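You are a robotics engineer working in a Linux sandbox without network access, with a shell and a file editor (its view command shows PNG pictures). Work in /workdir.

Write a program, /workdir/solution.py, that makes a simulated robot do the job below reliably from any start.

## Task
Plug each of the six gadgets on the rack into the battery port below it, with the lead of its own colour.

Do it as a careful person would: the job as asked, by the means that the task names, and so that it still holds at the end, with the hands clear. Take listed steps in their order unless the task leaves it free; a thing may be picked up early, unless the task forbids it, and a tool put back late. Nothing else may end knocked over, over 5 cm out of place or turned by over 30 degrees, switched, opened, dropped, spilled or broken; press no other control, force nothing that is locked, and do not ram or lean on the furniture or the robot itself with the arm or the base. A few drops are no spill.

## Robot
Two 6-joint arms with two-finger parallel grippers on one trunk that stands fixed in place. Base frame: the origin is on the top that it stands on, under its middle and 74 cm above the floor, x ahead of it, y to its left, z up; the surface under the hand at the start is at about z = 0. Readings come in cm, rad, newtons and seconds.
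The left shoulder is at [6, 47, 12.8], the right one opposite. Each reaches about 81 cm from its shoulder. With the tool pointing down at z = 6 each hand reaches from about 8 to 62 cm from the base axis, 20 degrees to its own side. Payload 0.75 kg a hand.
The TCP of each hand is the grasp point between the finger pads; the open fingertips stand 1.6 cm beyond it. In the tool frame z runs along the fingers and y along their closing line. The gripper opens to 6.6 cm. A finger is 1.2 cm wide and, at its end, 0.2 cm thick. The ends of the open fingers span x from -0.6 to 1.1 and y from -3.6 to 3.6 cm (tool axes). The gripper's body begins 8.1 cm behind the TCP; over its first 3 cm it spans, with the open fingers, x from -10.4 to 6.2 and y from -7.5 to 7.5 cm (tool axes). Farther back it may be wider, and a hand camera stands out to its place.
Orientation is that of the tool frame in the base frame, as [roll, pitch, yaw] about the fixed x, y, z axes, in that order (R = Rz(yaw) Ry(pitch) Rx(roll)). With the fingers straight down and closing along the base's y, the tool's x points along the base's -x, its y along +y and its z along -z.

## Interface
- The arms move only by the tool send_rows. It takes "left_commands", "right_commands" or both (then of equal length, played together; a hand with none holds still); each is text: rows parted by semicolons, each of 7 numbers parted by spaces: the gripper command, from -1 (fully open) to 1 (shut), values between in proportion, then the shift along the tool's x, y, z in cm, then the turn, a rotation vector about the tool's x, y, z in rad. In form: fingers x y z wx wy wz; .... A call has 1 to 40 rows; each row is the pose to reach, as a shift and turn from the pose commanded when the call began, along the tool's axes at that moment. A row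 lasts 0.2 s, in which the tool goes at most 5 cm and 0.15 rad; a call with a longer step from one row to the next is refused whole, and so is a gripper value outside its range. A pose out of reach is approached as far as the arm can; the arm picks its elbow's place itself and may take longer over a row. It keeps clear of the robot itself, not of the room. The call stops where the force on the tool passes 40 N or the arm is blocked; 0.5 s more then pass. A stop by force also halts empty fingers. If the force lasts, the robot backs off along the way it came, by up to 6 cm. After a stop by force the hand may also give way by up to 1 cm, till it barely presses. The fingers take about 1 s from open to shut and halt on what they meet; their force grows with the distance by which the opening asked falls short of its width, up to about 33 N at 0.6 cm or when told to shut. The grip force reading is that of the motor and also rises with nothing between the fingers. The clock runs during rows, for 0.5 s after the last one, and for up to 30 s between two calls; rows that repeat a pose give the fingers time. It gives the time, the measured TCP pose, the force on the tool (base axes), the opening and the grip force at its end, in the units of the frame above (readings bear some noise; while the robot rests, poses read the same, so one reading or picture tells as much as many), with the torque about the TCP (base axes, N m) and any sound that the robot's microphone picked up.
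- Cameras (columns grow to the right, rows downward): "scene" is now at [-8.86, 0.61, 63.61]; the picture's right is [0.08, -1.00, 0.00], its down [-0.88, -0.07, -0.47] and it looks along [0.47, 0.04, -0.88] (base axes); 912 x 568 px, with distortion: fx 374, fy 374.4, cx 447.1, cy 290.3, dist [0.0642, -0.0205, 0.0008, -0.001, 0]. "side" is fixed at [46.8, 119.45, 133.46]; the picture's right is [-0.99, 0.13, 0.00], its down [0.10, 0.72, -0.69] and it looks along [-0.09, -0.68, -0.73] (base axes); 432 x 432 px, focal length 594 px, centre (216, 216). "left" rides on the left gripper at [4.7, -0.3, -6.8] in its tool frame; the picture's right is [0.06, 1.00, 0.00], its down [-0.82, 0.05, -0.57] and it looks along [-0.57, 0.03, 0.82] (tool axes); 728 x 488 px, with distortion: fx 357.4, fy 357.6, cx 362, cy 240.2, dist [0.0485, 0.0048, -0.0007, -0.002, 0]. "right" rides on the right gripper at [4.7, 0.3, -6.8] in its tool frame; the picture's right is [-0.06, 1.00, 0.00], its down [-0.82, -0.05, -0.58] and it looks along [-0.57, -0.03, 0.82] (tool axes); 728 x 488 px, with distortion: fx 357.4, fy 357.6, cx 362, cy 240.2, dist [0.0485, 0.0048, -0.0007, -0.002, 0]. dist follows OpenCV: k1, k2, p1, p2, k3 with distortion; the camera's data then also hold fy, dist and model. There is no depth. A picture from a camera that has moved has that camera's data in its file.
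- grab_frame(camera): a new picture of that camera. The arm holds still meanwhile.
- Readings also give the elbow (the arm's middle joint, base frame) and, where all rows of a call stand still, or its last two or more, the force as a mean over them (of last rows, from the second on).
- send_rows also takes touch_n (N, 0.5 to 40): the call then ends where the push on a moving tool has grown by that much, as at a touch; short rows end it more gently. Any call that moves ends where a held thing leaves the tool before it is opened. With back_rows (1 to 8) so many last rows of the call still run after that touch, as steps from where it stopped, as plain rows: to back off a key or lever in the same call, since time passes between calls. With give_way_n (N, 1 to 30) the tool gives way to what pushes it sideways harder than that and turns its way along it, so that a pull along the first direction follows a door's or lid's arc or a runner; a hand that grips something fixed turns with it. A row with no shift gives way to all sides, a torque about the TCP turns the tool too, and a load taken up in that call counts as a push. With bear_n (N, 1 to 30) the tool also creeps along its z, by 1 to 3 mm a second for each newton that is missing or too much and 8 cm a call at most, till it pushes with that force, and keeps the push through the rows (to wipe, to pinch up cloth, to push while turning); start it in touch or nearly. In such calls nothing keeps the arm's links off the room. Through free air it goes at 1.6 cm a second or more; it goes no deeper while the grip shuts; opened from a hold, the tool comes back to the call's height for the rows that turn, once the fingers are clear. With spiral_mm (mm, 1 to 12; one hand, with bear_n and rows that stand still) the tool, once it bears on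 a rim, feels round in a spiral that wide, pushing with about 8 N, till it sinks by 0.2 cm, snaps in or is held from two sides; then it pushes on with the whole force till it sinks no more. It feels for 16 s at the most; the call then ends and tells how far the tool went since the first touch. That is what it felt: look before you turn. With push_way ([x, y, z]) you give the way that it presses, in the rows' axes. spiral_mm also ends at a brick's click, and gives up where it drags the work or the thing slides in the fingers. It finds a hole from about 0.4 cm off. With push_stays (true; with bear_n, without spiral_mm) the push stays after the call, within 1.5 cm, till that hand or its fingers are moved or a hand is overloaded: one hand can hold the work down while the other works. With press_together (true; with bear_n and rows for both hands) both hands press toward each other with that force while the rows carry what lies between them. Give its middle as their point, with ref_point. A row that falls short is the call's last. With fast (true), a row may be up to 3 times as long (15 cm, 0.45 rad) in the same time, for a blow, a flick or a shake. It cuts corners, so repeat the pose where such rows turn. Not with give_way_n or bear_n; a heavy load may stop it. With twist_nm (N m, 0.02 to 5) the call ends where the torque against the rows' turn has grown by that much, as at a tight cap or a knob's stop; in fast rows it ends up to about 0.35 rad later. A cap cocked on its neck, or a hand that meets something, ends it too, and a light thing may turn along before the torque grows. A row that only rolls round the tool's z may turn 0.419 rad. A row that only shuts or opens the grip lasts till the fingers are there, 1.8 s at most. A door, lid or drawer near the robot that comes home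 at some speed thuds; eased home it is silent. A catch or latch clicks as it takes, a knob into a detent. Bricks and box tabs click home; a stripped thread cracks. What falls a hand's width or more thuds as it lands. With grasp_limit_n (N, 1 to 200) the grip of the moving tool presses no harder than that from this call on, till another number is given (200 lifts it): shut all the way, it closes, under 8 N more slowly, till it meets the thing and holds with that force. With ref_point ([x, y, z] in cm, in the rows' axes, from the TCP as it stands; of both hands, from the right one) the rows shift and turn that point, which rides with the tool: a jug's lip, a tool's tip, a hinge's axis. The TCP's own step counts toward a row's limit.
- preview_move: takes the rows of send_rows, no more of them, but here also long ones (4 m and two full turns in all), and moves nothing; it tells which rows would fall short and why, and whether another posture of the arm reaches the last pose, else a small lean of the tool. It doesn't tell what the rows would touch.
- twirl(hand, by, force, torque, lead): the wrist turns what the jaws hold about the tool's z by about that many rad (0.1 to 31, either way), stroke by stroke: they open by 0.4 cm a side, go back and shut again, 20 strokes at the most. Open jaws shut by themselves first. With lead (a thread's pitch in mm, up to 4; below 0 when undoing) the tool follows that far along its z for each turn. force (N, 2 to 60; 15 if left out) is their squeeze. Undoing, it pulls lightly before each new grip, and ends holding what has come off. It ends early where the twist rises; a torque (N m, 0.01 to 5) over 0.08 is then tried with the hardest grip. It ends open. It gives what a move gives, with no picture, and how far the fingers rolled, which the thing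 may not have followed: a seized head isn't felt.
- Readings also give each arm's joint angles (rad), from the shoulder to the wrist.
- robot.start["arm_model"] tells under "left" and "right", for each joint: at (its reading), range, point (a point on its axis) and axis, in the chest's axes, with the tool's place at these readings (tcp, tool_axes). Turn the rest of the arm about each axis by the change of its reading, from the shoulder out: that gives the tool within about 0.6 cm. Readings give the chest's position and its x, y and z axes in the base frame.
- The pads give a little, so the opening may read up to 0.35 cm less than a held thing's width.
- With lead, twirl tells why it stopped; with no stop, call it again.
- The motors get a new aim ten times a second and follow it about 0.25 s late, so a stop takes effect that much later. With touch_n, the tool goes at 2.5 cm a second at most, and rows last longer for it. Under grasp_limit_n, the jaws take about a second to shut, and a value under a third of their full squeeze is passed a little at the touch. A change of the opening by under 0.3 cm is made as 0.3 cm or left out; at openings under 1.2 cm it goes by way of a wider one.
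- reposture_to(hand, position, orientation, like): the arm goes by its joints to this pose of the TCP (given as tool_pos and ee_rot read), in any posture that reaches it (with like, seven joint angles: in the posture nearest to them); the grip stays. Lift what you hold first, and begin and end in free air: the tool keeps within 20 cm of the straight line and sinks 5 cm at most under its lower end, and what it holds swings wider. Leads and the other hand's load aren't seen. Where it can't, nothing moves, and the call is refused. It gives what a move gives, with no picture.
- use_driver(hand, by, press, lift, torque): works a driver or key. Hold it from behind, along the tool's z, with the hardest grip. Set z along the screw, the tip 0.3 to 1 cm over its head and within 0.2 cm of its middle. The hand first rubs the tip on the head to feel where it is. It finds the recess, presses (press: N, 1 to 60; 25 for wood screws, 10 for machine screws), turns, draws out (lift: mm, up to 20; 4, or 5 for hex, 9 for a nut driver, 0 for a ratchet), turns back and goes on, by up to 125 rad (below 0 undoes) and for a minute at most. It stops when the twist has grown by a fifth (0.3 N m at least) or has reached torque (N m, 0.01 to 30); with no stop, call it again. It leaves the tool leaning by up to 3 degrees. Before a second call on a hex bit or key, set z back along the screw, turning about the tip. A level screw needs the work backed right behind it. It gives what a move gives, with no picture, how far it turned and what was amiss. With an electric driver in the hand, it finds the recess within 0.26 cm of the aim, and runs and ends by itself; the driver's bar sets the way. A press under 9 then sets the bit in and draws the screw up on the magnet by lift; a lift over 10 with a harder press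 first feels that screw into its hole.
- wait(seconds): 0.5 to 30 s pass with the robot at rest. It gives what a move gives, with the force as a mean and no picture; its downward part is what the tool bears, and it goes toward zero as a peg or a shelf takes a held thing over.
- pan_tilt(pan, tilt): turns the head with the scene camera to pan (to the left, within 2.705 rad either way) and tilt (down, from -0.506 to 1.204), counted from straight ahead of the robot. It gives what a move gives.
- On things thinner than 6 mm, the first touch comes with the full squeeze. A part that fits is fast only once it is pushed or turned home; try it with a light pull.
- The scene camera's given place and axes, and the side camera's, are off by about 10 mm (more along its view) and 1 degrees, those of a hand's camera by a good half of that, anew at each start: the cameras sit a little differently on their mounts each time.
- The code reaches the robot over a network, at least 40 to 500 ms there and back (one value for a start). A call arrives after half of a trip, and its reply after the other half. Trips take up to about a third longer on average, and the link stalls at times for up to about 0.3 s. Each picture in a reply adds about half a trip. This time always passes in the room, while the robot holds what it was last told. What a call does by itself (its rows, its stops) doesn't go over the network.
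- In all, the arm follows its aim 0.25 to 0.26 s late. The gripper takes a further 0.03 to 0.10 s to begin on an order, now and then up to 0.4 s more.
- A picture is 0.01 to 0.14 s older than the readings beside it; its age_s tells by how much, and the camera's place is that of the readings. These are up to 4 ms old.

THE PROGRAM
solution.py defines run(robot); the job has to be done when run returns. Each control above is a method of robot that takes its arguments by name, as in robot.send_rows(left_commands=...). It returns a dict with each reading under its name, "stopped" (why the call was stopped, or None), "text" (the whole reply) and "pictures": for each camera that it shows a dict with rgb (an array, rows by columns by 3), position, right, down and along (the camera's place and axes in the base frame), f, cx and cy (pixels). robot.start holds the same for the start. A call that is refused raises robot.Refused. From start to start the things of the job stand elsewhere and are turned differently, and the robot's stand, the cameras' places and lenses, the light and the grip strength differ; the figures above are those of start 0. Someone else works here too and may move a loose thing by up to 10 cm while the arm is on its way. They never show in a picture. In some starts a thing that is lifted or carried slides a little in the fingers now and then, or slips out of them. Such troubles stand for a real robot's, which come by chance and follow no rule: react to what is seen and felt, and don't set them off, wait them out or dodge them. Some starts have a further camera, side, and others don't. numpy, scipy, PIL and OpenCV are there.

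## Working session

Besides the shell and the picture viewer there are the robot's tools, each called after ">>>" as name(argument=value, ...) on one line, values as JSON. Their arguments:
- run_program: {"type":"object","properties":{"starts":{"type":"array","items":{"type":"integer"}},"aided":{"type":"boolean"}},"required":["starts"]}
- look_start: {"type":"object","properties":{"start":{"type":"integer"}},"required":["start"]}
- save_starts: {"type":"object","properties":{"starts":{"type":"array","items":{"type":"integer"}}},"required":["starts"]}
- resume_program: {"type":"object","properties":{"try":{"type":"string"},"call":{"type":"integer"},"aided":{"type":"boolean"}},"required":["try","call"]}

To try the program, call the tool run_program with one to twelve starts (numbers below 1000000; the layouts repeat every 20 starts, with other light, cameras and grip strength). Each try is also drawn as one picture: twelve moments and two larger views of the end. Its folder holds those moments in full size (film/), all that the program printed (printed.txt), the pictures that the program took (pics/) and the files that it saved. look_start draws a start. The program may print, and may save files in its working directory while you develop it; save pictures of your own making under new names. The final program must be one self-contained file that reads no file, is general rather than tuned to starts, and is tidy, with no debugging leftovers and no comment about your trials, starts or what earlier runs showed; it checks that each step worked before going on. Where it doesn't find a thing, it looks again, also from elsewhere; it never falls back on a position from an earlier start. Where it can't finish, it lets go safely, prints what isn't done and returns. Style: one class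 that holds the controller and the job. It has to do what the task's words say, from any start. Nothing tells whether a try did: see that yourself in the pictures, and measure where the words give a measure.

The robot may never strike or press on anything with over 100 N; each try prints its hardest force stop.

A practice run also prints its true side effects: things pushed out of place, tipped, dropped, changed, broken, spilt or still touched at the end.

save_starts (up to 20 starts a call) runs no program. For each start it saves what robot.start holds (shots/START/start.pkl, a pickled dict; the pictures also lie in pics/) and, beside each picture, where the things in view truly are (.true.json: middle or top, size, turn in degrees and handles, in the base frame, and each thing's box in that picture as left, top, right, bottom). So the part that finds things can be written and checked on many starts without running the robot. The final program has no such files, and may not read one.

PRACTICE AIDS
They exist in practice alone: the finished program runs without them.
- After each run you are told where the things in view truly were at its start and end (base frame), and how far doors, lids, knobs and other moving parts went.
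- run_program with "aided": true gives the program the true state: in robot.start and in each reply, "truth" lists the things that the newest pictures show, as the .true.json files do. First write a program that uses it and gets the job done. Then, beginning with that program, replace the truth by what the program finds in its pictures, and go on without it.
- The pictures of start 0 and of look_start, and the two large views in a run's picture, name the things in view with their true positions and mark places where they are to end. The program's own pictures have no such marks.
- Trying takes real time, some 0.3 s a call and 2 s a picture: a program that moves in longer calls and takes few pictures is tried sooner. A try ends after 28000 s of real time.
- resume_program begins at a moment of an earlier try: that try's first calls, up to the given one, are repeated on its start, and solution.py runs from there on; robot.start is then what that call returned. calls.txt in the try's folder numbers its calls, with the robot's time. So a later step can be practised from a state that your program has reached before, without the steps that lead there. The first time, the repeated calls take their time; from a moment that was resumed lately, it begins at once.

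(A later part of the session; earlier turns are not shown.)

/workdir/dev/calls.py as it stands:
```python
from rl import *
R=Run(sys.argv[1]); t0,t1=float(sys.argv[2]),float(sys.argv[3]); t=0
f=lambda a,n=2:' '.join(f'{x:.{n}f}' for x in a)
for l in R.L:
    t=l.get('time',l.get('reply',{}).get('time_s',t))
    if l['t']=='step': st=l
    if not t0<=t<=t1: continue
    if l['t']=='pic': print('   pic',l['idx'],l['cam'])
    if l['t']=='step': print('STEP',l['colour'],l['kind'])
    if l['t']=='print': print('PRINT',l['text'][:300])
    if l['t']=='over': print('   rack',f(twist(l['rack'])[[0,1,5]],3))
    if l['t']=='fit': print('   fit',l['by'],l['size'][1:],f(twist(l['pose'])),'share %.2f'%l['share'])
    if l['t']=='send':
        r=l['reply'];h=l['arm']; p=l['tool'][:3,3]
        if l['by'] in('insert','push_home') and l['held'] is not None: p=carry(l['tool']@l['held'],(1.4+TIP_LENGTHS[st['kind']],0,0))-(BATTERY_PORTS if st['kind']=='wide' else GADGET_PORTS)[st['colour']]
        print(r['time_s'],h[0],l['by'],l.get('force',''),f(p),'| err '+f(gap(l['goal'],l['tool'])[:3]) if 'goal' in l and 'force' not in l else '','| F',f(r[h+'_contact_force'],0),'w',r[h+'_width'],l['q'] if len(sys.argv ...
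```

>>> run_program(starts=[80,81,82,83,85,86,87,88,89,90,91,95], aided=true)

```text
start 80: the program ran to its end; ended at 1175 s after 604 calls; force stops 1, the hardest at 40 N; side effects: none; picture: runs/020_start80/film.png
truly, at the start (base frame, cm): orange lead middle [32.2, 26.7, 0.9]; orange wide plug middle [45.9, 27.8, 1.2], turned -90.0 degrees; orange round plug middle [38.4, 25.0, 1.2], turned -90.0 degrees; red lead middle [34.2, -36.7, 0.9]; red wide plug middle [47.9, -35.6, 1.2], turned -90.0 degrees; red narrow plug middle [40.2, -38.4, 1.2], turned -90.0 degrees; blue lead middle [32.2, 38.9, 0.9]; blue wide plug middle [46.0, 40.0, 1.2], turned -90.0 degrees; blue narrow plug middle [38.2, 37.2, 1.2], turned -90.0 degrees; white lead middle [34.2, -42.7, 0.9]; white wide plug middle [47.9, -41.7, 1.2], turned -90.0 degrees; white narrow plug middle [40.2, -44.5, 1.2], turned -90.0 degrees; green lead middle [32.2, 32.9, 0.9]; green wide plug middle [46.0, 33.9, 1.2], turned -90.0 degrees; green narrow plug middle [38.2, 31.1, 1.2], turned -90.0 degrees; yellow lead middle [34.2, -30.6, 0.9]
truly, at the end (base frame, cm): orange lead middle [24.1, 17.5, 4.6]; orange wide plug middle [31.2, 19.2, 3.0], turned -97.0 degrees; orange round plug middle [35.0, 18.7, 8.9], turned -95.0 degrees; red lead middle [20.9, 7.1, 0.5]; red wide plug middle [30.5, 12.8, 2.7], turned -94.0 degrees; red narrow plug middle [19.3, 9.0, 1.0], turned 94.0 degrees; blue lead middle [13.8, -4.5, 1.1]; blue wide plug middle [27.3, -3.9, 3.0], turned 100.0 degrees; blue narrow plug middle [19.3, -5.8, 0.6], turned 64.0 degrees; white lead middle [25.5, -4.1, 2.3]; white wide plug middle [28.6, -3.1, 0.8], turned -37.0 degrees; white narrow plug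 middle [32.7, -2.4, 8.1], turned -92.0 degrees; green lead middle [20.7, -11.6, 3.5]; green wide plug middle [28.3, -9.2, 3.0], turned -99.0 degrees; green narrow plug middle [30.4, -9.8, 7.9], turned -90.0 degrees; yellow lead middle [19.8, -18.3, 4.2]
216 yellow wide plug: DROP at [ -4. -22.  44.]
657 blue wide plug: DROP at [-6.  2. 32.]
682 blue wide plug: stopped in row 16 (left hand): the force on the tool passed its limit at 40 N (the readings are from after the sto
715 blue wide plug: it is not to be seen
734 red narrow plug: DROP at [-10.  10.  10.]
774 red narrow plug: it or the rack gives way
832 red narrow plug: it or the rack gives way
916 orange wide plug: it or the rack gives way
1078 blue wide plug: it is not to be seen
1095 blue wide plug: it is not to be seen
1113 blue wide plug: it is not to be seen
1132 red narrow plug: it has moved
1150 red narrow plug: it has moved
1168 red narrow plug: it has moved
1174 Not plugged in: red narrow plug, blue wide plug, blue narrow plug

start 81: the program ran to its end; ended at 962 s after 531 calls; force stops 0; side effects: none; picture: runs/020_start81/film.png
truly, at the start (base frame, cm): orange lead middle [25.0, 34.4, 0.9]; orange wide plug middle [38.7, 33.4, 1.2], turned -99.0 degrees; orange round plug middle [30.8, 31.8, 1.2], turned -99.0 degrees; red lead middle [25.8, -32.0, 0.9]; red wide plug middle [39.5, -30.3, 1.2], turned -87.0 degrees; red narrow plug middle [31.9, -33.4, 1.2], turned -87.0 degrees; blue lead middle [26.8, 46.5, 0.9]; blue wide plug middle [40.6, 45.5, 1.2], turned -99.0 degrees; blue narrow plug middle [32.5, 43.9, 1.2], turned -99.0 degrees; white lead middle [26.1, -38.0, 0.9]; white wide plug middle [39.8, -36.4, 1.2], turned -87.0 degrees; white narrow plug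 middle [32.2, -39.5, 1.2], turned -87.0 degrees; green lead middle [25.9, 40.5, 0.9]; green wide plug middle [39.6, 39.4, 1.2], turned -99.0 degrees; green narrow plug middle [31.6, 37.8, 1.2], turned -99.0 degrees; yellow lead middle [25.5, -25.9, 0.9]
truly, at the end (base frame, cm): orange lead middle [23.1, 18.7, 4.4]; orange wide plug middle [29.9, 21.3, 3.0], turned -92.0 degrees; orange round plug middle [33.8, 21.2, 8.8], turned -90.0 degrees; red lead middle [23.2, 12.2, 3.7]; red wide plug middle [29.9, 14.9, 3.0], turned -93.0 degrees; red narrow plug middle [33.6, 14.8, 7.9], turned -88.0 degrees; blue lead middle [23.3, 4.3, 3.7]; blue wide plug middle [29.9, 7.3, 3.0], turned -93.0 degrees; blue narrow plug middle [33.6, 7.1, 7.9], turned -86.0 degrees; white lead middle [23.5, -3.2, 4.0]; white wide plug middle [29.9, -0.1, 3.0], turned -91.0 degrees; white narrow plug middle [33.6, -0.2, 8.1], turned -88.0 degrees; green lead middle [23.5, -10.2, 3.5]; green wide plug middle [29.9, -7.3, 3.0], turned -92.0 degrees; green narrow plug middle [33.6, -7.6, 7.9], turned -88.0 degrees; yellow lead middle [23.4, -17.7, 4.1]
325 green wide plug: DROP at [-5. 35. 43.]
742 red narrow plug: DROP at [-9. 10. 10.]
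830 orange wide plug: DROP at [ 4. 31. 23.]
962 All six gadgets are plugged in.

start 82: the program ran to its end; ended at 955 s after 537 calls; force stops 0; side effects: none; picture: runs/020_start82/film.png
truly, at the start (base frame, cm): orange lead middle [33.8, 17.7, 0.9]; orange wide plug middle [47.4, 19.7, 1.2], turned -86.0 degrees; orange round plug middle [40.1, 16.4, 1.2], turned -86.0 degrees; red lead middle [31.2, -46.0, 0.9]; red wide plug middle [45.0, -45.8, 1.2], turned -94.0 degrees; red narrow plug middle [37.1, -48.1, 1.2], turned -94.0 degrees; blue lead middle [33.0, 29.9, 0.9]; blue wide plug middle [46.6, 31.8, 1.2], turned -86.0 degrees; blue narrow plug middle [39.1, 28.5, 1.2], turned -86.0 degrees; white lead middle [30.8, -52.0, 0.9]; white wide plug middle [44.6, -51.9, 1.2], turned -94.0 degrees; white narrow plug middle [36.7, -54.2, 1.2], turned -94.0 degrees; green lead middle [33.4, 23.8, 0.9]; green wide plug middle [47.0, 25.8, 1.2], turned -86.0 degrees; green narrow plug middle [39.5, 22.5, 1.2], turned -86.0 degrees; yellow lead middle [31.7, -39.9, 0.9]
truly, at the end (base frame, cm): orange lead middle [21.1, 10.4, 1.8]; orange wide plug middle [29.9, 0.6, 0.9], turned 90.0 degrees; orange round plug middle [22.5, 4.1, 0.7], turned -110.0 degrees; red lead middle [26.6, -3.7, 3.8]; red wide plug middle [33.1, -0.5, 2.9], turned -86.0 degrees; red narrow plug middle [36.9, -0.2, 7.9], turned -86.0 degrees; blue lead middle [27.4, -11.3, 3.5]; blue wide plug middle [33.6, -8.0, 3.0], turned -89.0 degrees; blue narrow plug middle [37.3, -7.8, 7.9], turned -84.0 degrees; white lead middle [27.8, -18.8, 4.0]; white wide plug middle [34.1, -15.3, 3.0], turned -87.0 degrees; white narrow plug middle [37.8, -15.3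, 8.1], turned -83.0 degrees; green lead middle [28.3, -25.9, 3.6]; green wide plug middle [34.6, -22.6, 3.0], turned -88.0 degrees; green narrow plug middle [38.3, -22.5, 7.9], turned -83.0 degrees; yellow lead middle [28.7, -33.3, 4.1]
146 yellow round plug: DROP at [-14. -21.  10.]
671 red wide plug: DROP at [-6.  7. 43.]
871 orange wide plug: DROP at [-5. 16. 35.]
886 orange wide plug: it is not to be seen
902 orange wide plug: it is not to be seen
920 orange wide plug: it is not to be seen
934 orange wide plug: it is not to be seen
950 orange wide plug: it is not to be seen
955 Not plugged in: orange wide plug, orange round plug

start 83: the program ran to its end; ended at 908 s after 499 calls; force stops 0; side effects: none; picture: runs/020_start83/film.png
truly, at the start (base frame, cm): orange lead middle [26.5, 30.6, 0.9]; orange wide plug middle [40.2, 32.4, 1.2], turned -87.0 degrees; orange round plug middle [32.8, 29.2, 1.2], turned -87.0 degrees; red lead middle [28.0, -32.1, 0.9]; red wide plug middle [41.8, -32.0, 1.2], turned -94.0 degrees; red narrow plug middle [33.9, -34.3, 1.2], turned -94.0 degrees; blue lead middle [25.9, 42.9, 0.9]; blue wide plug middle [39.6, 44.6, 1.2], turned -87.0 degrees; blue narrow plug middle [32.0, 41.4, 1.2], turned -87.0 degrees; white lead middle [27.6, -38.1, 0.9]; white wide plug middle [41.4, -38.1, 1.2], turned -94.0 degrees; white narrow plug middle [33.5, -40.3, 1.2], turned -94.0 degrees; green lead middle [26.2, 36.8, 0.9]; green wide plug middle [39.9, 38.5, 1.2], turned -87.0 degrees; green narrow plug middle [32.3, 35.3, 1.2], turned -87.0 degrees; yellow lead middle [28.5, -26.0, 0.9]
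truly, at the end (base frame, cm): orange lead middle [21.7, 17.7, 4.3]; orange wide plug middle [28.2, 20.6, 3.0], turned -91.0 degrees; orange round plug middle [32.1, 20.6, 8.8], turned -90.0 degrees; red lead middle [21.6, 11.2, 3.7]; red wide plug middle [28.3, 14.2, 3.0], turned -92.0 degrees; red narrow plug middle [31.9, 14.1, 7.9], turned -85.0 degrees; blue lead middle [21.8, 3.5, 3.8]; blue wide plug middle [28.3, 6.6, 3.0], turned -92.0 degrees; blue narrow plug middle [32.0, 6.4, 7.9], turned -86.0 degrees; white lead middle [21.9, -3.8, 4.1]; white wide plug middle [28.4, -0.7, 3.0], turned -93.0 degrees; white narrow plug middle [32.1, -0.9, 8.1], turned -88.0 degrees; green lead middle [22.1, -11.1, 3.5]; green wide plug middle [28.4, -7.9, 3.0], turned -94.0 degrees; green narrow plug middle [32.2, -8.2, 7.9], turned -88.0 degrees; yellow lead middle [22.0, -18.4, 4.1]
80 red wide plug: DROP at [  9. -34.  23.]
459 green narrow plug: DROP at [-12. -13.  10.]
759 orange wide plug: DROP at [ 8. 31. 23.]
907 All six gadgets are plugged in.

start 85: the program ran to its end; ended at 879 s after 484 calls; force stops 0; side effects: none; picture: runs/020_start85/film.png
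truly, at the start (base frame, cm): orange lead middle [32.1, 27.5, 0.9]; orange wide plug middle [45.8, 29.1, 1.2], turned -88.0 degrees; orange round plug middle [38.3, 26.0, 1.2], turned -88.0 degrees; red lead middle [32.8, -37.2, 0.9]; red wide plug middle [46.5, -36.5, 1.2], turned -92.0 degrees; red narrow plug middle [38.7, -39.1, 1.2], turned -92.0 degrees; blue lead middle [31.7, 39.8, 0.9]; blue wide plug middle [45.4, 41.3, 1.2], turned -88.0 degrees; blue narrow plug middle [37.8, 38.2, 1.2], turned -88.0 degrees; white lead middle [32.6, -43.2, 0.9]; white wide plug middle [46.4, -42.6, 1.2], turned -92.0 degrees; white narrow plug middle [38.5, -45.2, 1.2], turned -92.0 degrees; green lead middle [31.9, 33.7, 0.9]; green wide plug middle [45.6, 35.2, 1.2], turned -88.0 degrees; green narrow plug middle [38.0, 32.1, 1.2], turned -88.0 degrees; yellow lead middle [32.9, -31.1, 0.9]
truly, at the end (base frame, cm): orange lead middle [26.6, 13.1, 4.2]; orange wide plug middle [33.3, 15.9, 3.0], turned -92.0 degrees; orange round plug middle [37.1, 15.8, 8.8], turned -91.0 degrees; red lead middle [28.1, 8.9, 9.4]; red wide plug middle [33.2, 9.5, 3.0], turned 88.0 degrees; red narrow plug middle [36.9, 9.4, 7.9], turned 91.0 degrees; blue lead middle [26.5, -0.9, 3.8]; blue wide plug middle [33.1, 1.9, 3.0], turned -92.0 degrees; blue narrow plug middle [36.8, 1.8, 7.9], turned -89.0 degrees; white lead middle [26.4, -8.3, 4.1]; white wide plug middle [33.0, -5.4, 3.0], turned -93.0 degrees; white narrow plug middle [36.7, -5.7, 8.1], turned -88.0 degrees; green lead middle [26.2, -15.4, 3.7]; green wide plug middle [32.9, -12.7, 3.0], turned -94.0 degrees; green narrow plug middle [36.5, -13.0, 7.9], turned -87.0 degrees; yellow lead middle [26.2, -22.8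, 4.2]
92 red wide plug: DROP at [-10.   6.  26.]
256 yellow round plug: DROP at [ -9. -19.  11.]
732 orange wide plug: DROP at [ 5. 31. 40.]
878 All six gadgets are plugged in.

start 86: the program ran to its end; ended at 903 s after 485 calls; force stops 0; side effects: none; picture: runs/020_start86/film.png
truly, at the start (base frame, cm): orange lead middle [25.8, 39.7, 0.9]; orange wide plug middle [39.6, 39.4, 1.2], turned -96.0 degrees; orange round plug middle [31.8, 37.4, 1.2], turned -96.0 degrees; red lead middle [27.6, -26.4, 0.9]; red wide plug middle [41.4, -25.9, 1.2], turned -92.0 degrees; red narrow plug middle [33.5, -28.4, 1.2], turned -92.0 degrees; blue lead middle [27.1, 51.9, 0.9]; blue wide plug middle [40.8, 51.5, 1.2], turned -96.0 degrees; blue narrow plug middle [32.9, 49.5, 1.2], turned -96.0 degrees; white lead middle [27.4, -32.5, 0.9]; white wide plug middle [41.1, -32.0, 1.2], turned -92.0 degrees; white narrow plug middle [33.3, -34.5, 1.2], turned -92.0 degrees; green lead middle [26.5, 45.8, 0.9]; green wide plug middle [40.2, 45.5, 1.2], turned -96.0 degrees; green narrow plug middle [32.2, 43.5, 1.2], turned -96.0 degrees; yellow lead middle [27.9, -20.4, 0.9]
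truly, at the end (base frame, cm): orange lead middle [18.6, 23.6, 4.5]; orange wide plug middle [25.0, 26.7, 3.0], turned -90.0 degrees; orange round plug middle [29.0, 26.8, 8.9], turned -88.0 degrees; red lead middle [20.7, 18.3, 8.5]; red wide plug middle [25.3, 20.3, 3.0], turned 89.0 degrees; red narrow plug middle [29.0, 20.2, 7.9], turned 98.0 degrees; blue lead middle [18.9, 9.8, 3.9]; blue wide plug middle [25.5, 12.7, 3.0], turned -91.0 degrees; blue narrow plug middle [29.2, 12.7, 7.9], turned -86.0 degrees; white lead middle [19.3, 2.3, 4.2]; white wide plug middle [25.8, 5.4, 3.0], turned -90.0 degrees; white narrow plug middle [29.5, 5.4, 8.1], turned -87.0 degrees; green lead middle [19.9, -5.0, 3.0]; green wide plug middle [26.0, -1.9, 3.0], turned -90.0 degrees; green narrow plug middle [29.7, -1.9, 7.9], turned -87.0 degrees; yellow lead middle [19.8, -12.5, 4.2]
95 red wide plug: DROP at [-13.   0.  16.]
330 green wide plug: DROP at [-4. 37. 44.]
618 blue wide plug: DROP at [15. 43.  3.]
902 All six gadgets are plugged in.

start 87: the program ran to its end; ended at 953 s after 514 calls; force stops 0; side effects: none; picture: runs/020_start87/film.png
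truly, at the start (base frame, cm): orange lead middle [31.0, 26.8, 0.9]; orange wide plug middle [44.8, 27.5, 1.2], turned -92.0 degrees; orange round plug middle [37.1, 24.9, 1.2], turned -92.0 degrees; red lead middle [34.9, -37.2, 0.9]; red wide plug middle [48.6, -35.7, 1.2], turned -89.0 degrees; red narrow plug middle [40.9, -38.7, 1.2], turned -88.0 degrees; blue lead middle [31.4, 39.1, 0.9]; blue wide plug middle [45.2, 39.6, 1.2], turned -92.0 degrees; blue narrow plug middle [37.4, 37.1, 1.2], turned -92.0 degrees; white lead middle [35.1, -43.2, 0.9]; white wide plug middle [48.8, -41.8, 1.2], turned -89.0 degrees; white narrow plug middle [41.1, -44.8, 1.2], turned -88.0 degrees; green lead middle [31.2, 33.0, 0.9]; green wide plug middle [45.0, 33.5, 1.2], turned -92.0 degrees; green narrow plug middle [37.1, 31.0, 1.2], turned -92.0 degrees; yellow lead middle [34.7, -31.1, 0.9]
truly, at the end (base frame, cm): orange lead middle [28.9, 13.9, 4.3]; orange wide plug middle [35.6, 16.5, 3.0], turned -94.0 degrees; orange round plug middle [39.4, 16.2, 8.8], turned -94.0 degrees; red lead middle [28.3, 7.7, 3.7]; red wide plug middle [35.2, 10.1, 3.0], turned -96.0 degrees; red narrow plug middle [38.8, 9.7, 7.9], turned -90.0 degrees; blue lead middle [28.0, 0.0, 3.8]; blue wide plug middle [34.7, 2.5, 3.0], turned -95.0 degrees; blue narrow plug middle [38.4, 2.3, 7.9], turned -92.0 degrees; white lead middle [27.5, -7.6, 3.9]; white wide plug middle [34.2, -4.8, 3.0], turned -95.0 degrees; white narrow plug middle [37.8, -5.3, 8.1], turned -86.0 degrees; green lead middle [27.2, -14.8, 3.5]; green wide plug middle [33.8, -12.0, 3.0], turned -96.0 degrees; green narrow plug middle [37.4, -12.6, 7.9], turned -90.0 degrees; yellow lead middle [26.6, -22.0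, 4.2]
94 red wide plug: DROP at [-13.   8.  13.]
526 white narrow plug: DROP at [-6. -3. 10.]
809 orange wide plug: DROP at [-8. 19.  7.]
952 All six gadgets are plugged in.

start 88: the program ran to its end; ended at 931 s after 518 calls; force stops 0; side effects: none; picture: runs/020_start88/film.png
truly, at the start (base frame, cm): orange lead middle [33.6, 28.3, 0.9]; orange wide plug middle [47.3, 29.8, 1.2], turned -88.0 degrees; orange round plug middle [39.8, 26.8, 1.2], turned -88.0 degrees; red lead middle [33.4, -36.8, 0.9]; red wide plug middle [47.0, -34.4, 1.2], turned -85.0 degrees; red narrow plug middle [39.6, -37.9, 1.2], turned -85.0 degrees; blue lead middle [33.2, 40.6, 0.9]; blue wide plug middle [47.0, 42.0, 1.2], turned -88.0 degrees; blue narrow plug middle [39.3, 39.0, 1.2], turned -88.0 degrees; white lead middle [34.0, -42.8, 0.9]; white wide plug middle [47.6, -40.5, 1.2], turned -85.0 degrees; white narrow plug middle [40.1, -44.0, 1.2], turned -85.0 degrees; green lead middle [33.4, 34.5, 0.9]; green wide plug middle [47.1, 35.9, 1.2], turned -88.0 degrees; green narrow plug middle [39.5, 32.9, 1.2], turned -88.0 degrees; yellow lead middle [32.8, -30.7, 0.9]
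truly, at the end (base frame, cm): orange lead middle [27.1, 15.2, 9.8]; orange wide plug middle [31.5, 16.1, 3.0], turned 92.0 degrees; orange round plug middle [35.3, 16.3, 8.8], turned 93.0 degrees; red lead middle [25.2, 6.7, 3.7]; red wide plug middle [31.7, 9.8, 3.0], turned -92.0 degrees; red narrow plug middle [35.4, 9.9, 7.9], turned -86.0 degrees; blue lead middle [25.6, -0.9, 3.6]; blue wide plug middle [32.0, 2.2, 3.0], turned -91.0 degrees; blue narrow plug middle [35.8, 2.2, 7.9], turned -84.0 degrees; white lead middle [26.0, -8.4, 4.0]; white wide plug middle [32.4, -5.1, 3.0], turned -91.0 degrees; white narrow plug middle [36.1, -5.2, 8.1], turned -83.0 degrees; green lead middle [26.4, -15.6, 3.6]; green wide plug middle [32.7, -12.3, 3.0], turned -92.0 degrees; green narrow plug middle [36.4, -12.5, 7.9], turned -84.0 degrees; yellow lead middle [26.7, -23.0, 4.3]
200 yellow wide plug: DROP at [ -5. -20.  43.]
660 blue narrow plug: DROP at [-3.  4. 10.]
770 orange wide plug: DROP at [-10.  16.  24.]
861 orange round plug: it has slid in the fingers
930 All six gadgets are plugged in.

start 89: the program ran to its end; ended at 1245 s after 679 calls; force stops 0; side effects: none; picture: runs/020_start89/film.png
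truly, at the start (base frame, cm): orange lead middle [33.6, 27.0, 0.9]; orange wide plug middle [47.3, 28.4, 1.2], turned -89.0 degrees; orange round plug middle [39.8, 25.4, 1.2], turned -89.0 degrees; red lead middle [31.5, -37.1, 0.9]; red wide plug middle [45.2, -36.1, 1.2], turned -90.0 degrees; red narrow plug middle [37.5, -38.8, 1.2], turned -90.0 degrees; blue lead middle [33.3, 39.2, 0.9]; blue wide plug middle [47.0, 40.6, 1.2], turned -89.0 degrees; blue narrow plug middle [39.4, 37.6, 1.2], turned -89.0 degrees; white lead middle [31.4, -43.1, 0.9]; white wide plug middle [45.2, -42.2, 1.2], turned -90.0 degrees; white narrow plug middle [37.4, -44.9, 1.2], turned -90.0 degrees; green lead middle [33.5, 33.1, 0.9]; green wide plug middle [47.2, 34.5, 1.2], turned -89.0 degrees; green narrow plug middle [39.5, 31.5, 1.2], turned -89.0 degrees; yellow lead middle [31.5, -31.0, 0.9]
truly, at the end (base frame, cm): orange lead middle [17.8, 15.2, 2.0]; orange wide plug middle [30.4, 15.2, 3.0], turned 94.0 degrees; orange round plug middle [23.4, 13.8, 0.7], turned -19.0 degrees; red lead middle [22.9, -18.7, 1.8]; red wide plug middle [33.6, -26.5, 1.6], turned -131.0 degrees; red narrow plug middle [23.5, -25.4, 1.1], turned -141.0 degrees; blue lead middle [25.4, -2.2, 3.7]; blue wide plug middle [31.6, 1.4, 3.0], turned -89.0 degrees; blue narrow plug middle [35.4, 1.5, 7.9], turned -80.0 degrees; white lead middle [26.1, -9.6, 4.0]; white wide plug middle [32.3, -5.9, 3.0], turned -89.0 degrees; white narrow plug middle [36.0, -5.9, 8.1], turned -80.0 degrees; green lead middle [27.1, -16.8, 3.1]; green wide plug middle [33.0, -13.2, 3.0], turned -88.0 degrees; green narrow plug middle [36.7, -13.2, 7.9], turned -80.0 degrees; yellow lead middle [28.6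, -23.9, 2.6]
334 green narrow plug: DROP at [ -1. -10.   9.]
351 green narrow plug: stopped in row 5 (right hand): the force on the tool changed by as much as was asked; the commanded pose now li
638 red wide plug: DROP at [ -5. -19.  44.]
650 red wide plug: it has moved
663 red wide plug: it has moved
692 orange wide plug: DROP at [-5. 25. 44.]
719 orange wide plug: it has slid in the fingers
1014 orange wide plug: it does not go in
1036 red wide plug: it has moved
1048 red wide plug: it has moved
1060 red wide plug: it has moved
1193 orange round plug: it or the rack gives way
1224 orange round plug: it is not to be seen
1241 orange round plug: it is not to be seen
1245 Not plugged in: orange round plug, red wide plug, red narrow plug

start 90: the program ran to its end; ended at 951 s after 498 calls; force stops 0; side effects: none; picture: runs/020_start90/film.png
truly, at the start (base frame, cm): orange lead middle [31.5, 27.2, 0.9]; orange wide plug middle [45.2, 28.8, 1.2], turned -88.0 degrees; orange round plug middle [37.7, 25.7, 1.2], turned -88.0 degrees; red lead middle [35.5, -37.3, 0.9]; red wide plug middle [49.2, -36.6, 1.2], turned -92.0 degrees; red narrow plug middle [41.4, -39.2, 1.2], turned -91.0 degrees; blue lead middle [31.0, 39.4, 0.9]; blue wide plug middle [44.7, 41.0, 1.2], turned -88.0 degrees; blue narrow plug middle [37.1, 37.9, 1.2], turned -88.0 degrees; white lead middle [35.3, -43.4, 0.9]; white wide plug middle [49.1, -42.7, 1.2], turned -92.0 degrees; white narrow plug middle [41.3, -45.3, 1.2], turned -91.0 degrees; green lead middle [31.2, 33.3, 0.9]; green wide plug middle [44.9, 34.9, 1.2], turned -88.0 degrees; green narrow plug middle [37.3, 31.8, 1.2], turned -88.0 degrees; yellow lead middle [35.6, -31.2, 0.9]
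truly, at the end (base frame, cm): orange lead middle [22.1, 12.5, 4.3]; orange wide plug middle [28.4, 15.9, 3.0], turned -87.0 degrees; orange round plug middle [32.3, 16.2, 8.8], turned -85.0 degrees; red lead middle [22.7, 6.1, 3.7]; red wide plug middle [29.1, 9.5, 3.0], turned -86.0 degrees; red narrow plug middle [32.8, 9.8, 7.9], turned -83.0 degrees; blue lead middle [23.4, -1.5, 3.7]; blue wide plug middle [29.8, 1.9, 3.0], turned -86.0 degrees; blue narrow plug middle [33.5, 2.1, 7.9], turned -82.0 degrees; white lead middle [24.1, -8.9, 4.1]; white wide plug middle [30.5, -5.4, 3.0], turned -86.0 degrees; white narrow plug middle [34.2, -5.2, 8.1], turned -82.0 degrees; green lead middle [24.8, -16.0, 3.5]; green wide plug middle [31.1, -12.7, 3.0], turned -86.0 degrees; green narrow plug middle [34.8, -12.5, 7.9], turned -80.0 degrees; yellow lead middle [25.6, -23.4, 4.2]
387 white wide plug: DROP at [ 11. -42.  23.]
512 blue wide plug: DROP at [ 5. 42. 43.]
771 red narrow plug: DROP at [-9. 10. 10.]
950 All six gadgets are plugged in.

start 91: the program ran to its end; ended at 960 s after 501 calls; force stops 0; side effects: none; picture: runs/020_start91/film.png
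truly, at the start (base frame, cm): orange lead middle [26.1, 24.1, 0.9]; orange wide plug middle [39.9, 24.0, 1.2], turned -95.0 degrees; orange round plug middle [32.1, 21.9, 1.2], turned -95.0 degrees; red lead middle [29.8, -41.0, 0.9]; red wide plug middle [43.5, -39.7, 1.2], turned -89.0 degrees; red narrow plug middle [35.8, -42.7, 1.2], turned -89.0 degrees; blue lead middle [27.1, 36.3, 0.9]; blue wide plug middle [40.9, 36.2, 1.2], turned -95.0 degrees; blue narrow plug middle [33.0, 34.0, 1.2], turned -95.0 degrees; white lead middle [29.9, -47.1, 0.9]; white wide plug middle [43.6, -45.8, 1.2], turned -89.0 degrees; white narrow plug middle [35.9, -48.8, 1.2], turned -89.0 degrees; green lead middle [26.6, 30.3, 0.9]; green wide plug middle [40.4, 30.1, 1.2], turned -95.0 degrees; green narrow plug middle [32.5, 28.0, 1.2], turned -95.0 degrees; yellow lead middle [29.7, -35.0, 0.9]
truly, at the end (base frame, cm): orange lead middle [18.5, 10.4, 4.2]; orange wide plug middle [25.3, 12.9, 3.0], turned -96.0 degrees; orange round plug middle [29.1, 12.5, 8.8], turned -94.0 degrees; red lead middle [18.1, 3.7, 3.7]; red wide plug middle [24.8, 6.5, 3.0], turned -95.0 degrees; red narrow plug middle [28.5, 6.0, 7.9], turned -91.0 degrees; blue lead middle [17.5, -3.5, 3.7]; blue wide plug middle [24.3, -1.1, 3.0], turned -97.0 degrees; blue narrow plug middle [28.0, -1.6, 7.9], turned -91.0 degrees; white lead middle [17.4, -11.3, 3.6]; white wide plug middle [23.8, -8.4, 3.0], turned -96.0 degrees; white narrow plug middle [27.4, -8.8, 8.1], turned -91.0 degrees; green lead middle [16.9, -18.5, 2.8]; green wide plug middle [23.2, -15.7, 3.0], turned -96.0 degrees; green narrow plug middle [26.9, -16.3, 7.9], turned -87.0 degrees; yellow lead middle [16.1,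 -25.4, 4.1]
310 green narrow plug: DROP at [ -3. -10.  10.]
528 blue wide plug: DROP at [ 7. 43. 39.]
663 red wide plug: DROP at [ -5. -30.  44.]
959 All six gadgets are plugged in.

start 95: the program ran to its end; ended at 1013 s after 531 calls; force stops 0; side effects: stack rag on the floor; charge rack was pushed out of place; stack rag was pushed out of place; charge red lead is still touched; charge green lead is still touched; picture: runs/020_start95/film.png
truly, at the start (base frame, cm): orange lead middle [26.9, 18.5, 0.9]; orange wide plug middle [40.6, 19.4, 1.2], turned -91.0 degrees; orange round plug middle [33.0, 16.7, 1.2], turned -91.0 degrees; red lead middle [26.0, -47.1, 0.9]; red wide plug middle [39.7, -46.5, 1.2], turned -92.0 degrees; red narrow plug middle [31.9, -49.0, 1.2], turned -92.0 degrees; blue lead middle [27.0, 30.7, 0.9]; blue wide plug middle [40.8, 31.6, 1.2], turned -91.0 degrees; blue narrow plug middle [33.0, 28.9, 1.2], turned -91.0 degrees; white lead middle [25.7, -53.1, 0.9]; white wide plug middle [39.5, -52.6, 1.2], turned -92.0 degrees; white narrow plug middle [31.7, -55.1, 1.2], turned -92.0 degrees; green lead middle [27.0, 24.7, 0.9]; green wide plug middle [40.7, 25.5, 1.2], turned -91.0 degrees; green narrow plug middle [32.9, 22.8, 1.2], turned -91.0 degrees; yellow lead middle [26.2, -41.0, 0.9]
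truly, at the end (base frame, cm): orange lead middle [13.0, -32.1, 4.3]; orange wide plug middle [15.9, -25.5, 3.0], turned -50.0 degrees; orange round plug middle [18.9, -23.1, 8.8], turned -47.0 degrees; red lead middle [17.2, -36.5, 3.7]; red wide plug middle [20.2, -30.2, 3.0], turned -52.0 degrees; red narrow plug middle [23.2, -28.0, 7.9], turned -45.0 degrees; blue lead middle [26.6, -44.3, 5.2]; blue wide plug middle [25.3, -36.4, 3.0], turned -39.0 degrees; blue narrow plug middle [25.7, -36.4, 7.4], turned -29.0 degrees; white lead middle [24.3, -42.0, 2.5]; white wide plug middle [30.2, -41.5, 2.9], turned -45.0 degrees; white narrow plug middle [32.9, -38.8, 8.0], turned -50.0 degrees; green lead middle [17.0, -38.1, 0.4]; green wide plug middle [28.3, -40.7, 0.9], turned 93.0 degrees; green narrow plug middle [24.7, -39.4, 0.6], turned 74.0 degrees; yellow lead middle [36.7, -58.8, 4.5]
242 green wide plug: DROP at [-12.   0.  21.]
261 green wide plug: it is not to be seen
278 green wide plug: it is not to be seen
549 blue narrow plug: DROP at [-1.  4.  9.]
616 red wide plug: stopped in row 13 (right hand): the held thing left the tool; the commanded pose is now the measured one
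797 orange wide plug: DROP at [-0. 31. 43.]
962 green wide plug: the fingers shut to 1.19 cm on it
985 green wide plug: stopped in row 5 (right hand): the force on the tool changed by as much as was asked; the commanded pose now lies
1007 green wide plug: stopped in row 4 (right hand): the force on the tool changed by as much as was asked; the commanded pose now lies
1012 Not plugged in: orange wide plug, orange round plug, red wide plug, red narrow plug, blue wide plug, blue narrow plug, white wide
```

View /workdir/runs/020_start95/film.png

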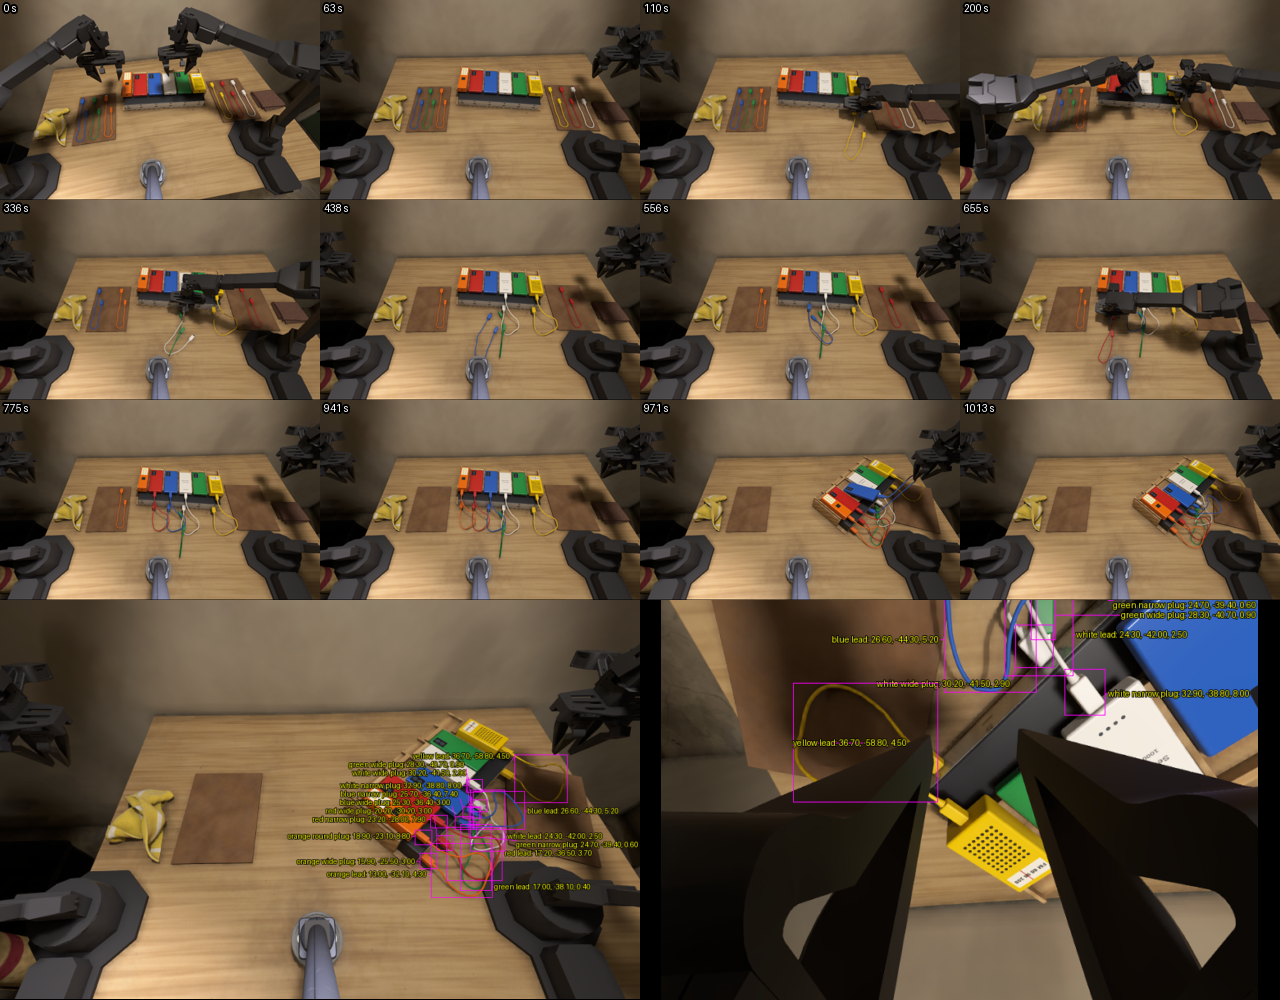

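```bash
cd /workdir && python3 dev/calls.py 020_start95 945 1013 | cut -c1-150 | grep -v "share 0.[0-4]"; python3 dev/calls.py 020_start95 608 617 | cut -c1-150
```

```text
946.4 r hover  -13.61 -2.84 12.92 | err -0.12 0.16 0.27 | F 1 0 3 w 6.61   
   pic 116 right
   fit hover (1.4, 1.2) -11.83 -2.99 0.64 -0.01 0.00 -0.19 share 0.52
   fit hover (1.7, 1.2) -8.80 -3.29 0.45 0.02 -0.01 -0.14 share 0.51
   fit hover (1.7, 1.2) -8.78 -3.29 0.41 0.02 -0.01 -0.14 share 0.51
948.7 r hover  -6.81 -1.95 12.57 | err 0.08 -0.15 -0.08 | F 0 1 2 w 6.61   
   pic 117 right
   fit hover (1.7, 1.2) -3.48 -1.43 0.22 -0.03 -0.00 0.43 share 0.56
   fit hover (1.7, 1.2) -3.29 -1.33 -0.28 -0.08 -0.01 0.36 share 0.61
   fit hover (1.7, 1.2) -3.09 -1.28 -0.73 -0.15 -0.02 0.31 share 0.64
   fit hover (1.7, 1.2) -2.89 -1.23 -1.21 -0.08 0.00 0.41 share 0.68
   fit hover (1.7, 1.2) -2.75 -1.21 -1.55 -0.15 -0.01 0.33 share 0.68
   fit hover (1.4, 1.2) -3.58 -1.36 0.35 -0.05 -0.01 0.39 share 0.80
   fit hover (1.7, 1.2) -9.70 -3.20 0.43 -0.00 0.02 3.01 share 0.51
951.2 r hover  -16.96 -2.06 12.82 | err -0.07 -0.06 0.17 | F 1 1 2 w 6.61   
   pic 118 right
   fit hover (1.7, 1.2) -11.46 -3.03 0.31 0.02 0.00 -0.06 share 0.55
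   fit hover (1.4, 1.2) -11.75 -3.02 0.62 -0.01 0.00 -0.17 share 0.55
953.6 r hover  -21.56 -1.42 12.55 | err -0.06 -0.02 -0.10 | F 1 1 3 w 6.61   
   pic 119 right
   fit hover (1.7, 1.2) -11.09 -3.03 0.45 0.03 -0.00 -0.06 share 0.57
   fit hover (1.7, 1.2) -10.60 -3.02 0.34 0.01 -0.01 -0.10 share 0.67
   fit hover (1.7, 1.2) -10.51 -3.04 0.10 0.01 -0.02 -0.10 share 0.55
   fit hover (1.4, 1.2) -11.75 -2.98 0.61 -0.02 0.01 -0.17 share 0.57
957.3 r pick  -10.97 -3.21 3.77 | err 0.08 -0.24 0.04 | F 0 1 2 w 2.81   
   pic 120 right
   fit pick (1.7, 1.2) -10.59 -3.06 0.23 0.01 -0.01 -0.10 share 0.66
   fit pick (1.7, 1.2) -10.57 -3.06 0.19 0.02 -0.02 -0.10 share 0.65
959.3 r pick  -10.57 -3.13 1.84 | err 0.08 -0.08 -0.32 | F 1 1 5 w 2.81   
960.4 r pick  -10.57 -3.10 1.76 | err 0.08 -0.05 0.10 | F -1 -6 9 w 2.77   
961.9 r pick  -10.53 -2.89 1.78  | F 0 -3 7 w 1.19   
PRINT green wide plug: the fingers shut to 1.19 cm on it
964.7 r roll_over  -10.35 -2.02 1.82 | err 0.05 -0.29 -0.14 | F -1 -6 -2 w 1.22   
966.4 r let_go  -10.35 -2.34 2.28  | F -1 -4 11 w 2.54   
STEP green wide
970.4 r park  3.65 -36.45 22.81 | err -0.45 0.84 -0.96 | F -10 8 -19 w 2.92   
   pic 121 scene
   rack 29.709 -10.241 -0.081
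974.3 r hover  24.21 -25.58 12.86 | err 0.11 0.02 0.21 | F 0 0 2 w 6.61   
   pic 122 right
   fit hover (1.7, 1.2) 25.90 -21.57 1.24 -0.00 0.00 -0.73 share 0.51
976.7 r hover  17.07 -34.72 12.65 | err 0.16 -0.12 -0.00 | F 2 0 2 w 6.61   
   pic 123 right
   fit hover (1.7, 1.2) 15.85 -31.59 1.31 0.00 0.01 -0.74 share 0.53
   fit hover (1.7, 1.2) 15.85 -31.59 1.38 0.00 0.02 -0.73 share 0.53
   fit hover (1.4, 1.2) 15.74 -31.69 1.32 0.00 0.01 -0.73 share 0.54
979.4 r hover  0.11 -29.87 12.71 | err 0.20 0.13 0.06 | F 2 0 3 w 6.61   
   pic 124 right
   fit hover (1.7, 1.2) 1.37 -30.03 1.14 0.02 -0.01 0.19 share 0.93
   fit hover (1.4, 1.2) 1.19 -29.97 1.58 0.05 -0.00 0.24 share 0.59
   fit hover (1.4, 1.2) -2.49 -29.67 1.36 -0.00 0.02 2.91 share 0.50
982.5 r pick  1.02 -30.41 4.78 | err 0.10 0.05 0.24 | F 1 0 5 w 2.81   
   pic 125 right
   fit pick (1.7, 1.2) 1.41 -30.03 0.97 0.04 -0.01 0.21 share 0.85
   fit pick (1.7, 1.2) 1.42 -30.03 0.95 0.04 -0.01 0.21 share 0.86
984.8 r pick  1.20 -30.26 3.21  | F 1 0 1 w 2.75   stopped in row 5 (right hand): the force on the tool changed by as muc
PRINT green wide plug: stopped in row 5 (right hand): the force on the tool changed by as much as was asked; the commanded pose now lies on the row's 
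987.1 r let_go  -1.01 -31.70 16.07 | err -0.08 0.12 0.34 | F 1 1 -4 w 2.81   
STEP green wide
989.5 r park  4.15 -37.82 23.98 | err 0.05 -0.53 0.21 | F -4 0 -4 w 2.81   
   pic 126 scene
   rack 29.709 -10.241 -0.081
994.4 r hover  24.06 -25.62 12.80 | err -0.05 0.18 0.15 | F 0 0 2 w 6.61   
   pic 127 right
   fit hover (1.7, 1.2) 25.93 -22.27 1.29 0.00 -0.00 0.84 share 0.51
   fit hover (1.7, 1.2) 25.90 -22.30 1.38 0.00 -0.00 0.85 share 0.51
   fit hover (1.4, 1.2) 26.04 -22.38 1.28 -0.00 -0.00 0.85 share 0.52
996.9 r hover  20.61 -37.92 12.59 | err 0.10 -0.32 -0.06 | F 1 -0 3 w 6.61   
   pic 128 right
998.8 r hover  16.87 -34.46 12.78 | err -0.04 0.14 0.13 | F 1 0 2 w 6.61   
   pic 129 right
1001.8 r hover  -1.33 -29.71 12.75 | err -0.04 0.09 0.10 | F -0 -1 2 w 6.61   
   pic 130 right
   fit hover (1.7, 1.2) 1.82 -30.03 1.05 0.01 -0.00 0.15 share 0.90
   fit hover (1.7, 1.2) 1.90 -30.02 0.89 0.02 -0.01 0.15 share 0.92
   fit hover (1.4, 1.2) 1.63 -30.10 1.48 -0.06 -0.00 0.01 share 0.58
   fit hover (1.4, 1.2) -1.80 -29.01 1.11 -0.00 0.00 2.99 share 0.53
1004.8 r pick  1.61 -30.42 4.42 | err 0.17 0.01 0.13 | F 1 -0 4 w 2.79   
   pic 131 right
   fit pick (1.7, 1.2) 1.81 -30.02 1.00 0.02 -0.01 0.18 share 0.82
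   fit pick (1.7, 1.2) 1.81 -30.02 1.00 0.02 -0.01 0.18 share 0.82
1006.9 r pick  1.35 -30.28 3.09  | F -2 -1 -1 w 2.77   stopped in row 4 (right hand): the force on the tool changed by as muc
PRINT green wide plug: stopped in row 4 (right hand): the force on the tool changed by as much as was asked; the commanded pose now lies on the row's 
1009.2 r let_go  -0.77 -31.91 16.07 | err 0.03 -0.03 0.35 | F 0 0 -3 w 2.81   
1011.6 r park  4.29 -37.18 24.27 | err 0.19 0.10 0.50 | F -4 1 -3 w 2.81   
   pic 132 scene
   rack 29.709 -10.241 -0.081
PRINT Not plugged in: orange wide plug, orange round plug, red wide plug, red narrow plug, blue wide plug, blue narrow plug, white wide plug, white na
608.2 r pick  13.63 -34.66 3.32 | err -0.12 -0.08 -0.01 | F -0 1 3 w 2.77   
609.5 r pick  13.92 -34.54 2.83 | err 0.16 0.03 0.00 | F 1 0 3 w 2.77   
610.8 r pick  13.90 -34.54 2.79  | F 2 0 4 w 1.58   
612.3 r pick  13.30 -34.57 5.73 | err 0.02 0.01 0.00 | F 0 1 -5 w 1.58   
   pic 81 right
   fit fit (1.7, 1.2) 13.24 -34.58 4.27 -0.00 0.03 0.08 share 0.98
   fit fit (1.7, 1.2) 13.25 -34.58 4.27 -0.00 0.03 0.08 share 0.98
   fit fit (1.7, 1.2) 13.25 -34.58 4.27 -0.00 0.03 0.08 share 0.98
   fit fit (1.7, 1.2) 13.25 -34.58 4.25 -0.00 0.02 0.08 share 0.98
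   fit fit (1.7, 1.2) 13.25 -34.58 4.25 -0.00 0.02 0.08 share 0.98
616.5 r lift_lead  11.08 -34.37 22.98  | F 2 0 1 w 0.0  thud stopped in row 13 (right hand): the held thing left the tool; the comm
PRINT red wide plug: stopped in row 13 (right hand): the held thing left the tool; the commanded pose is now the measured one
```

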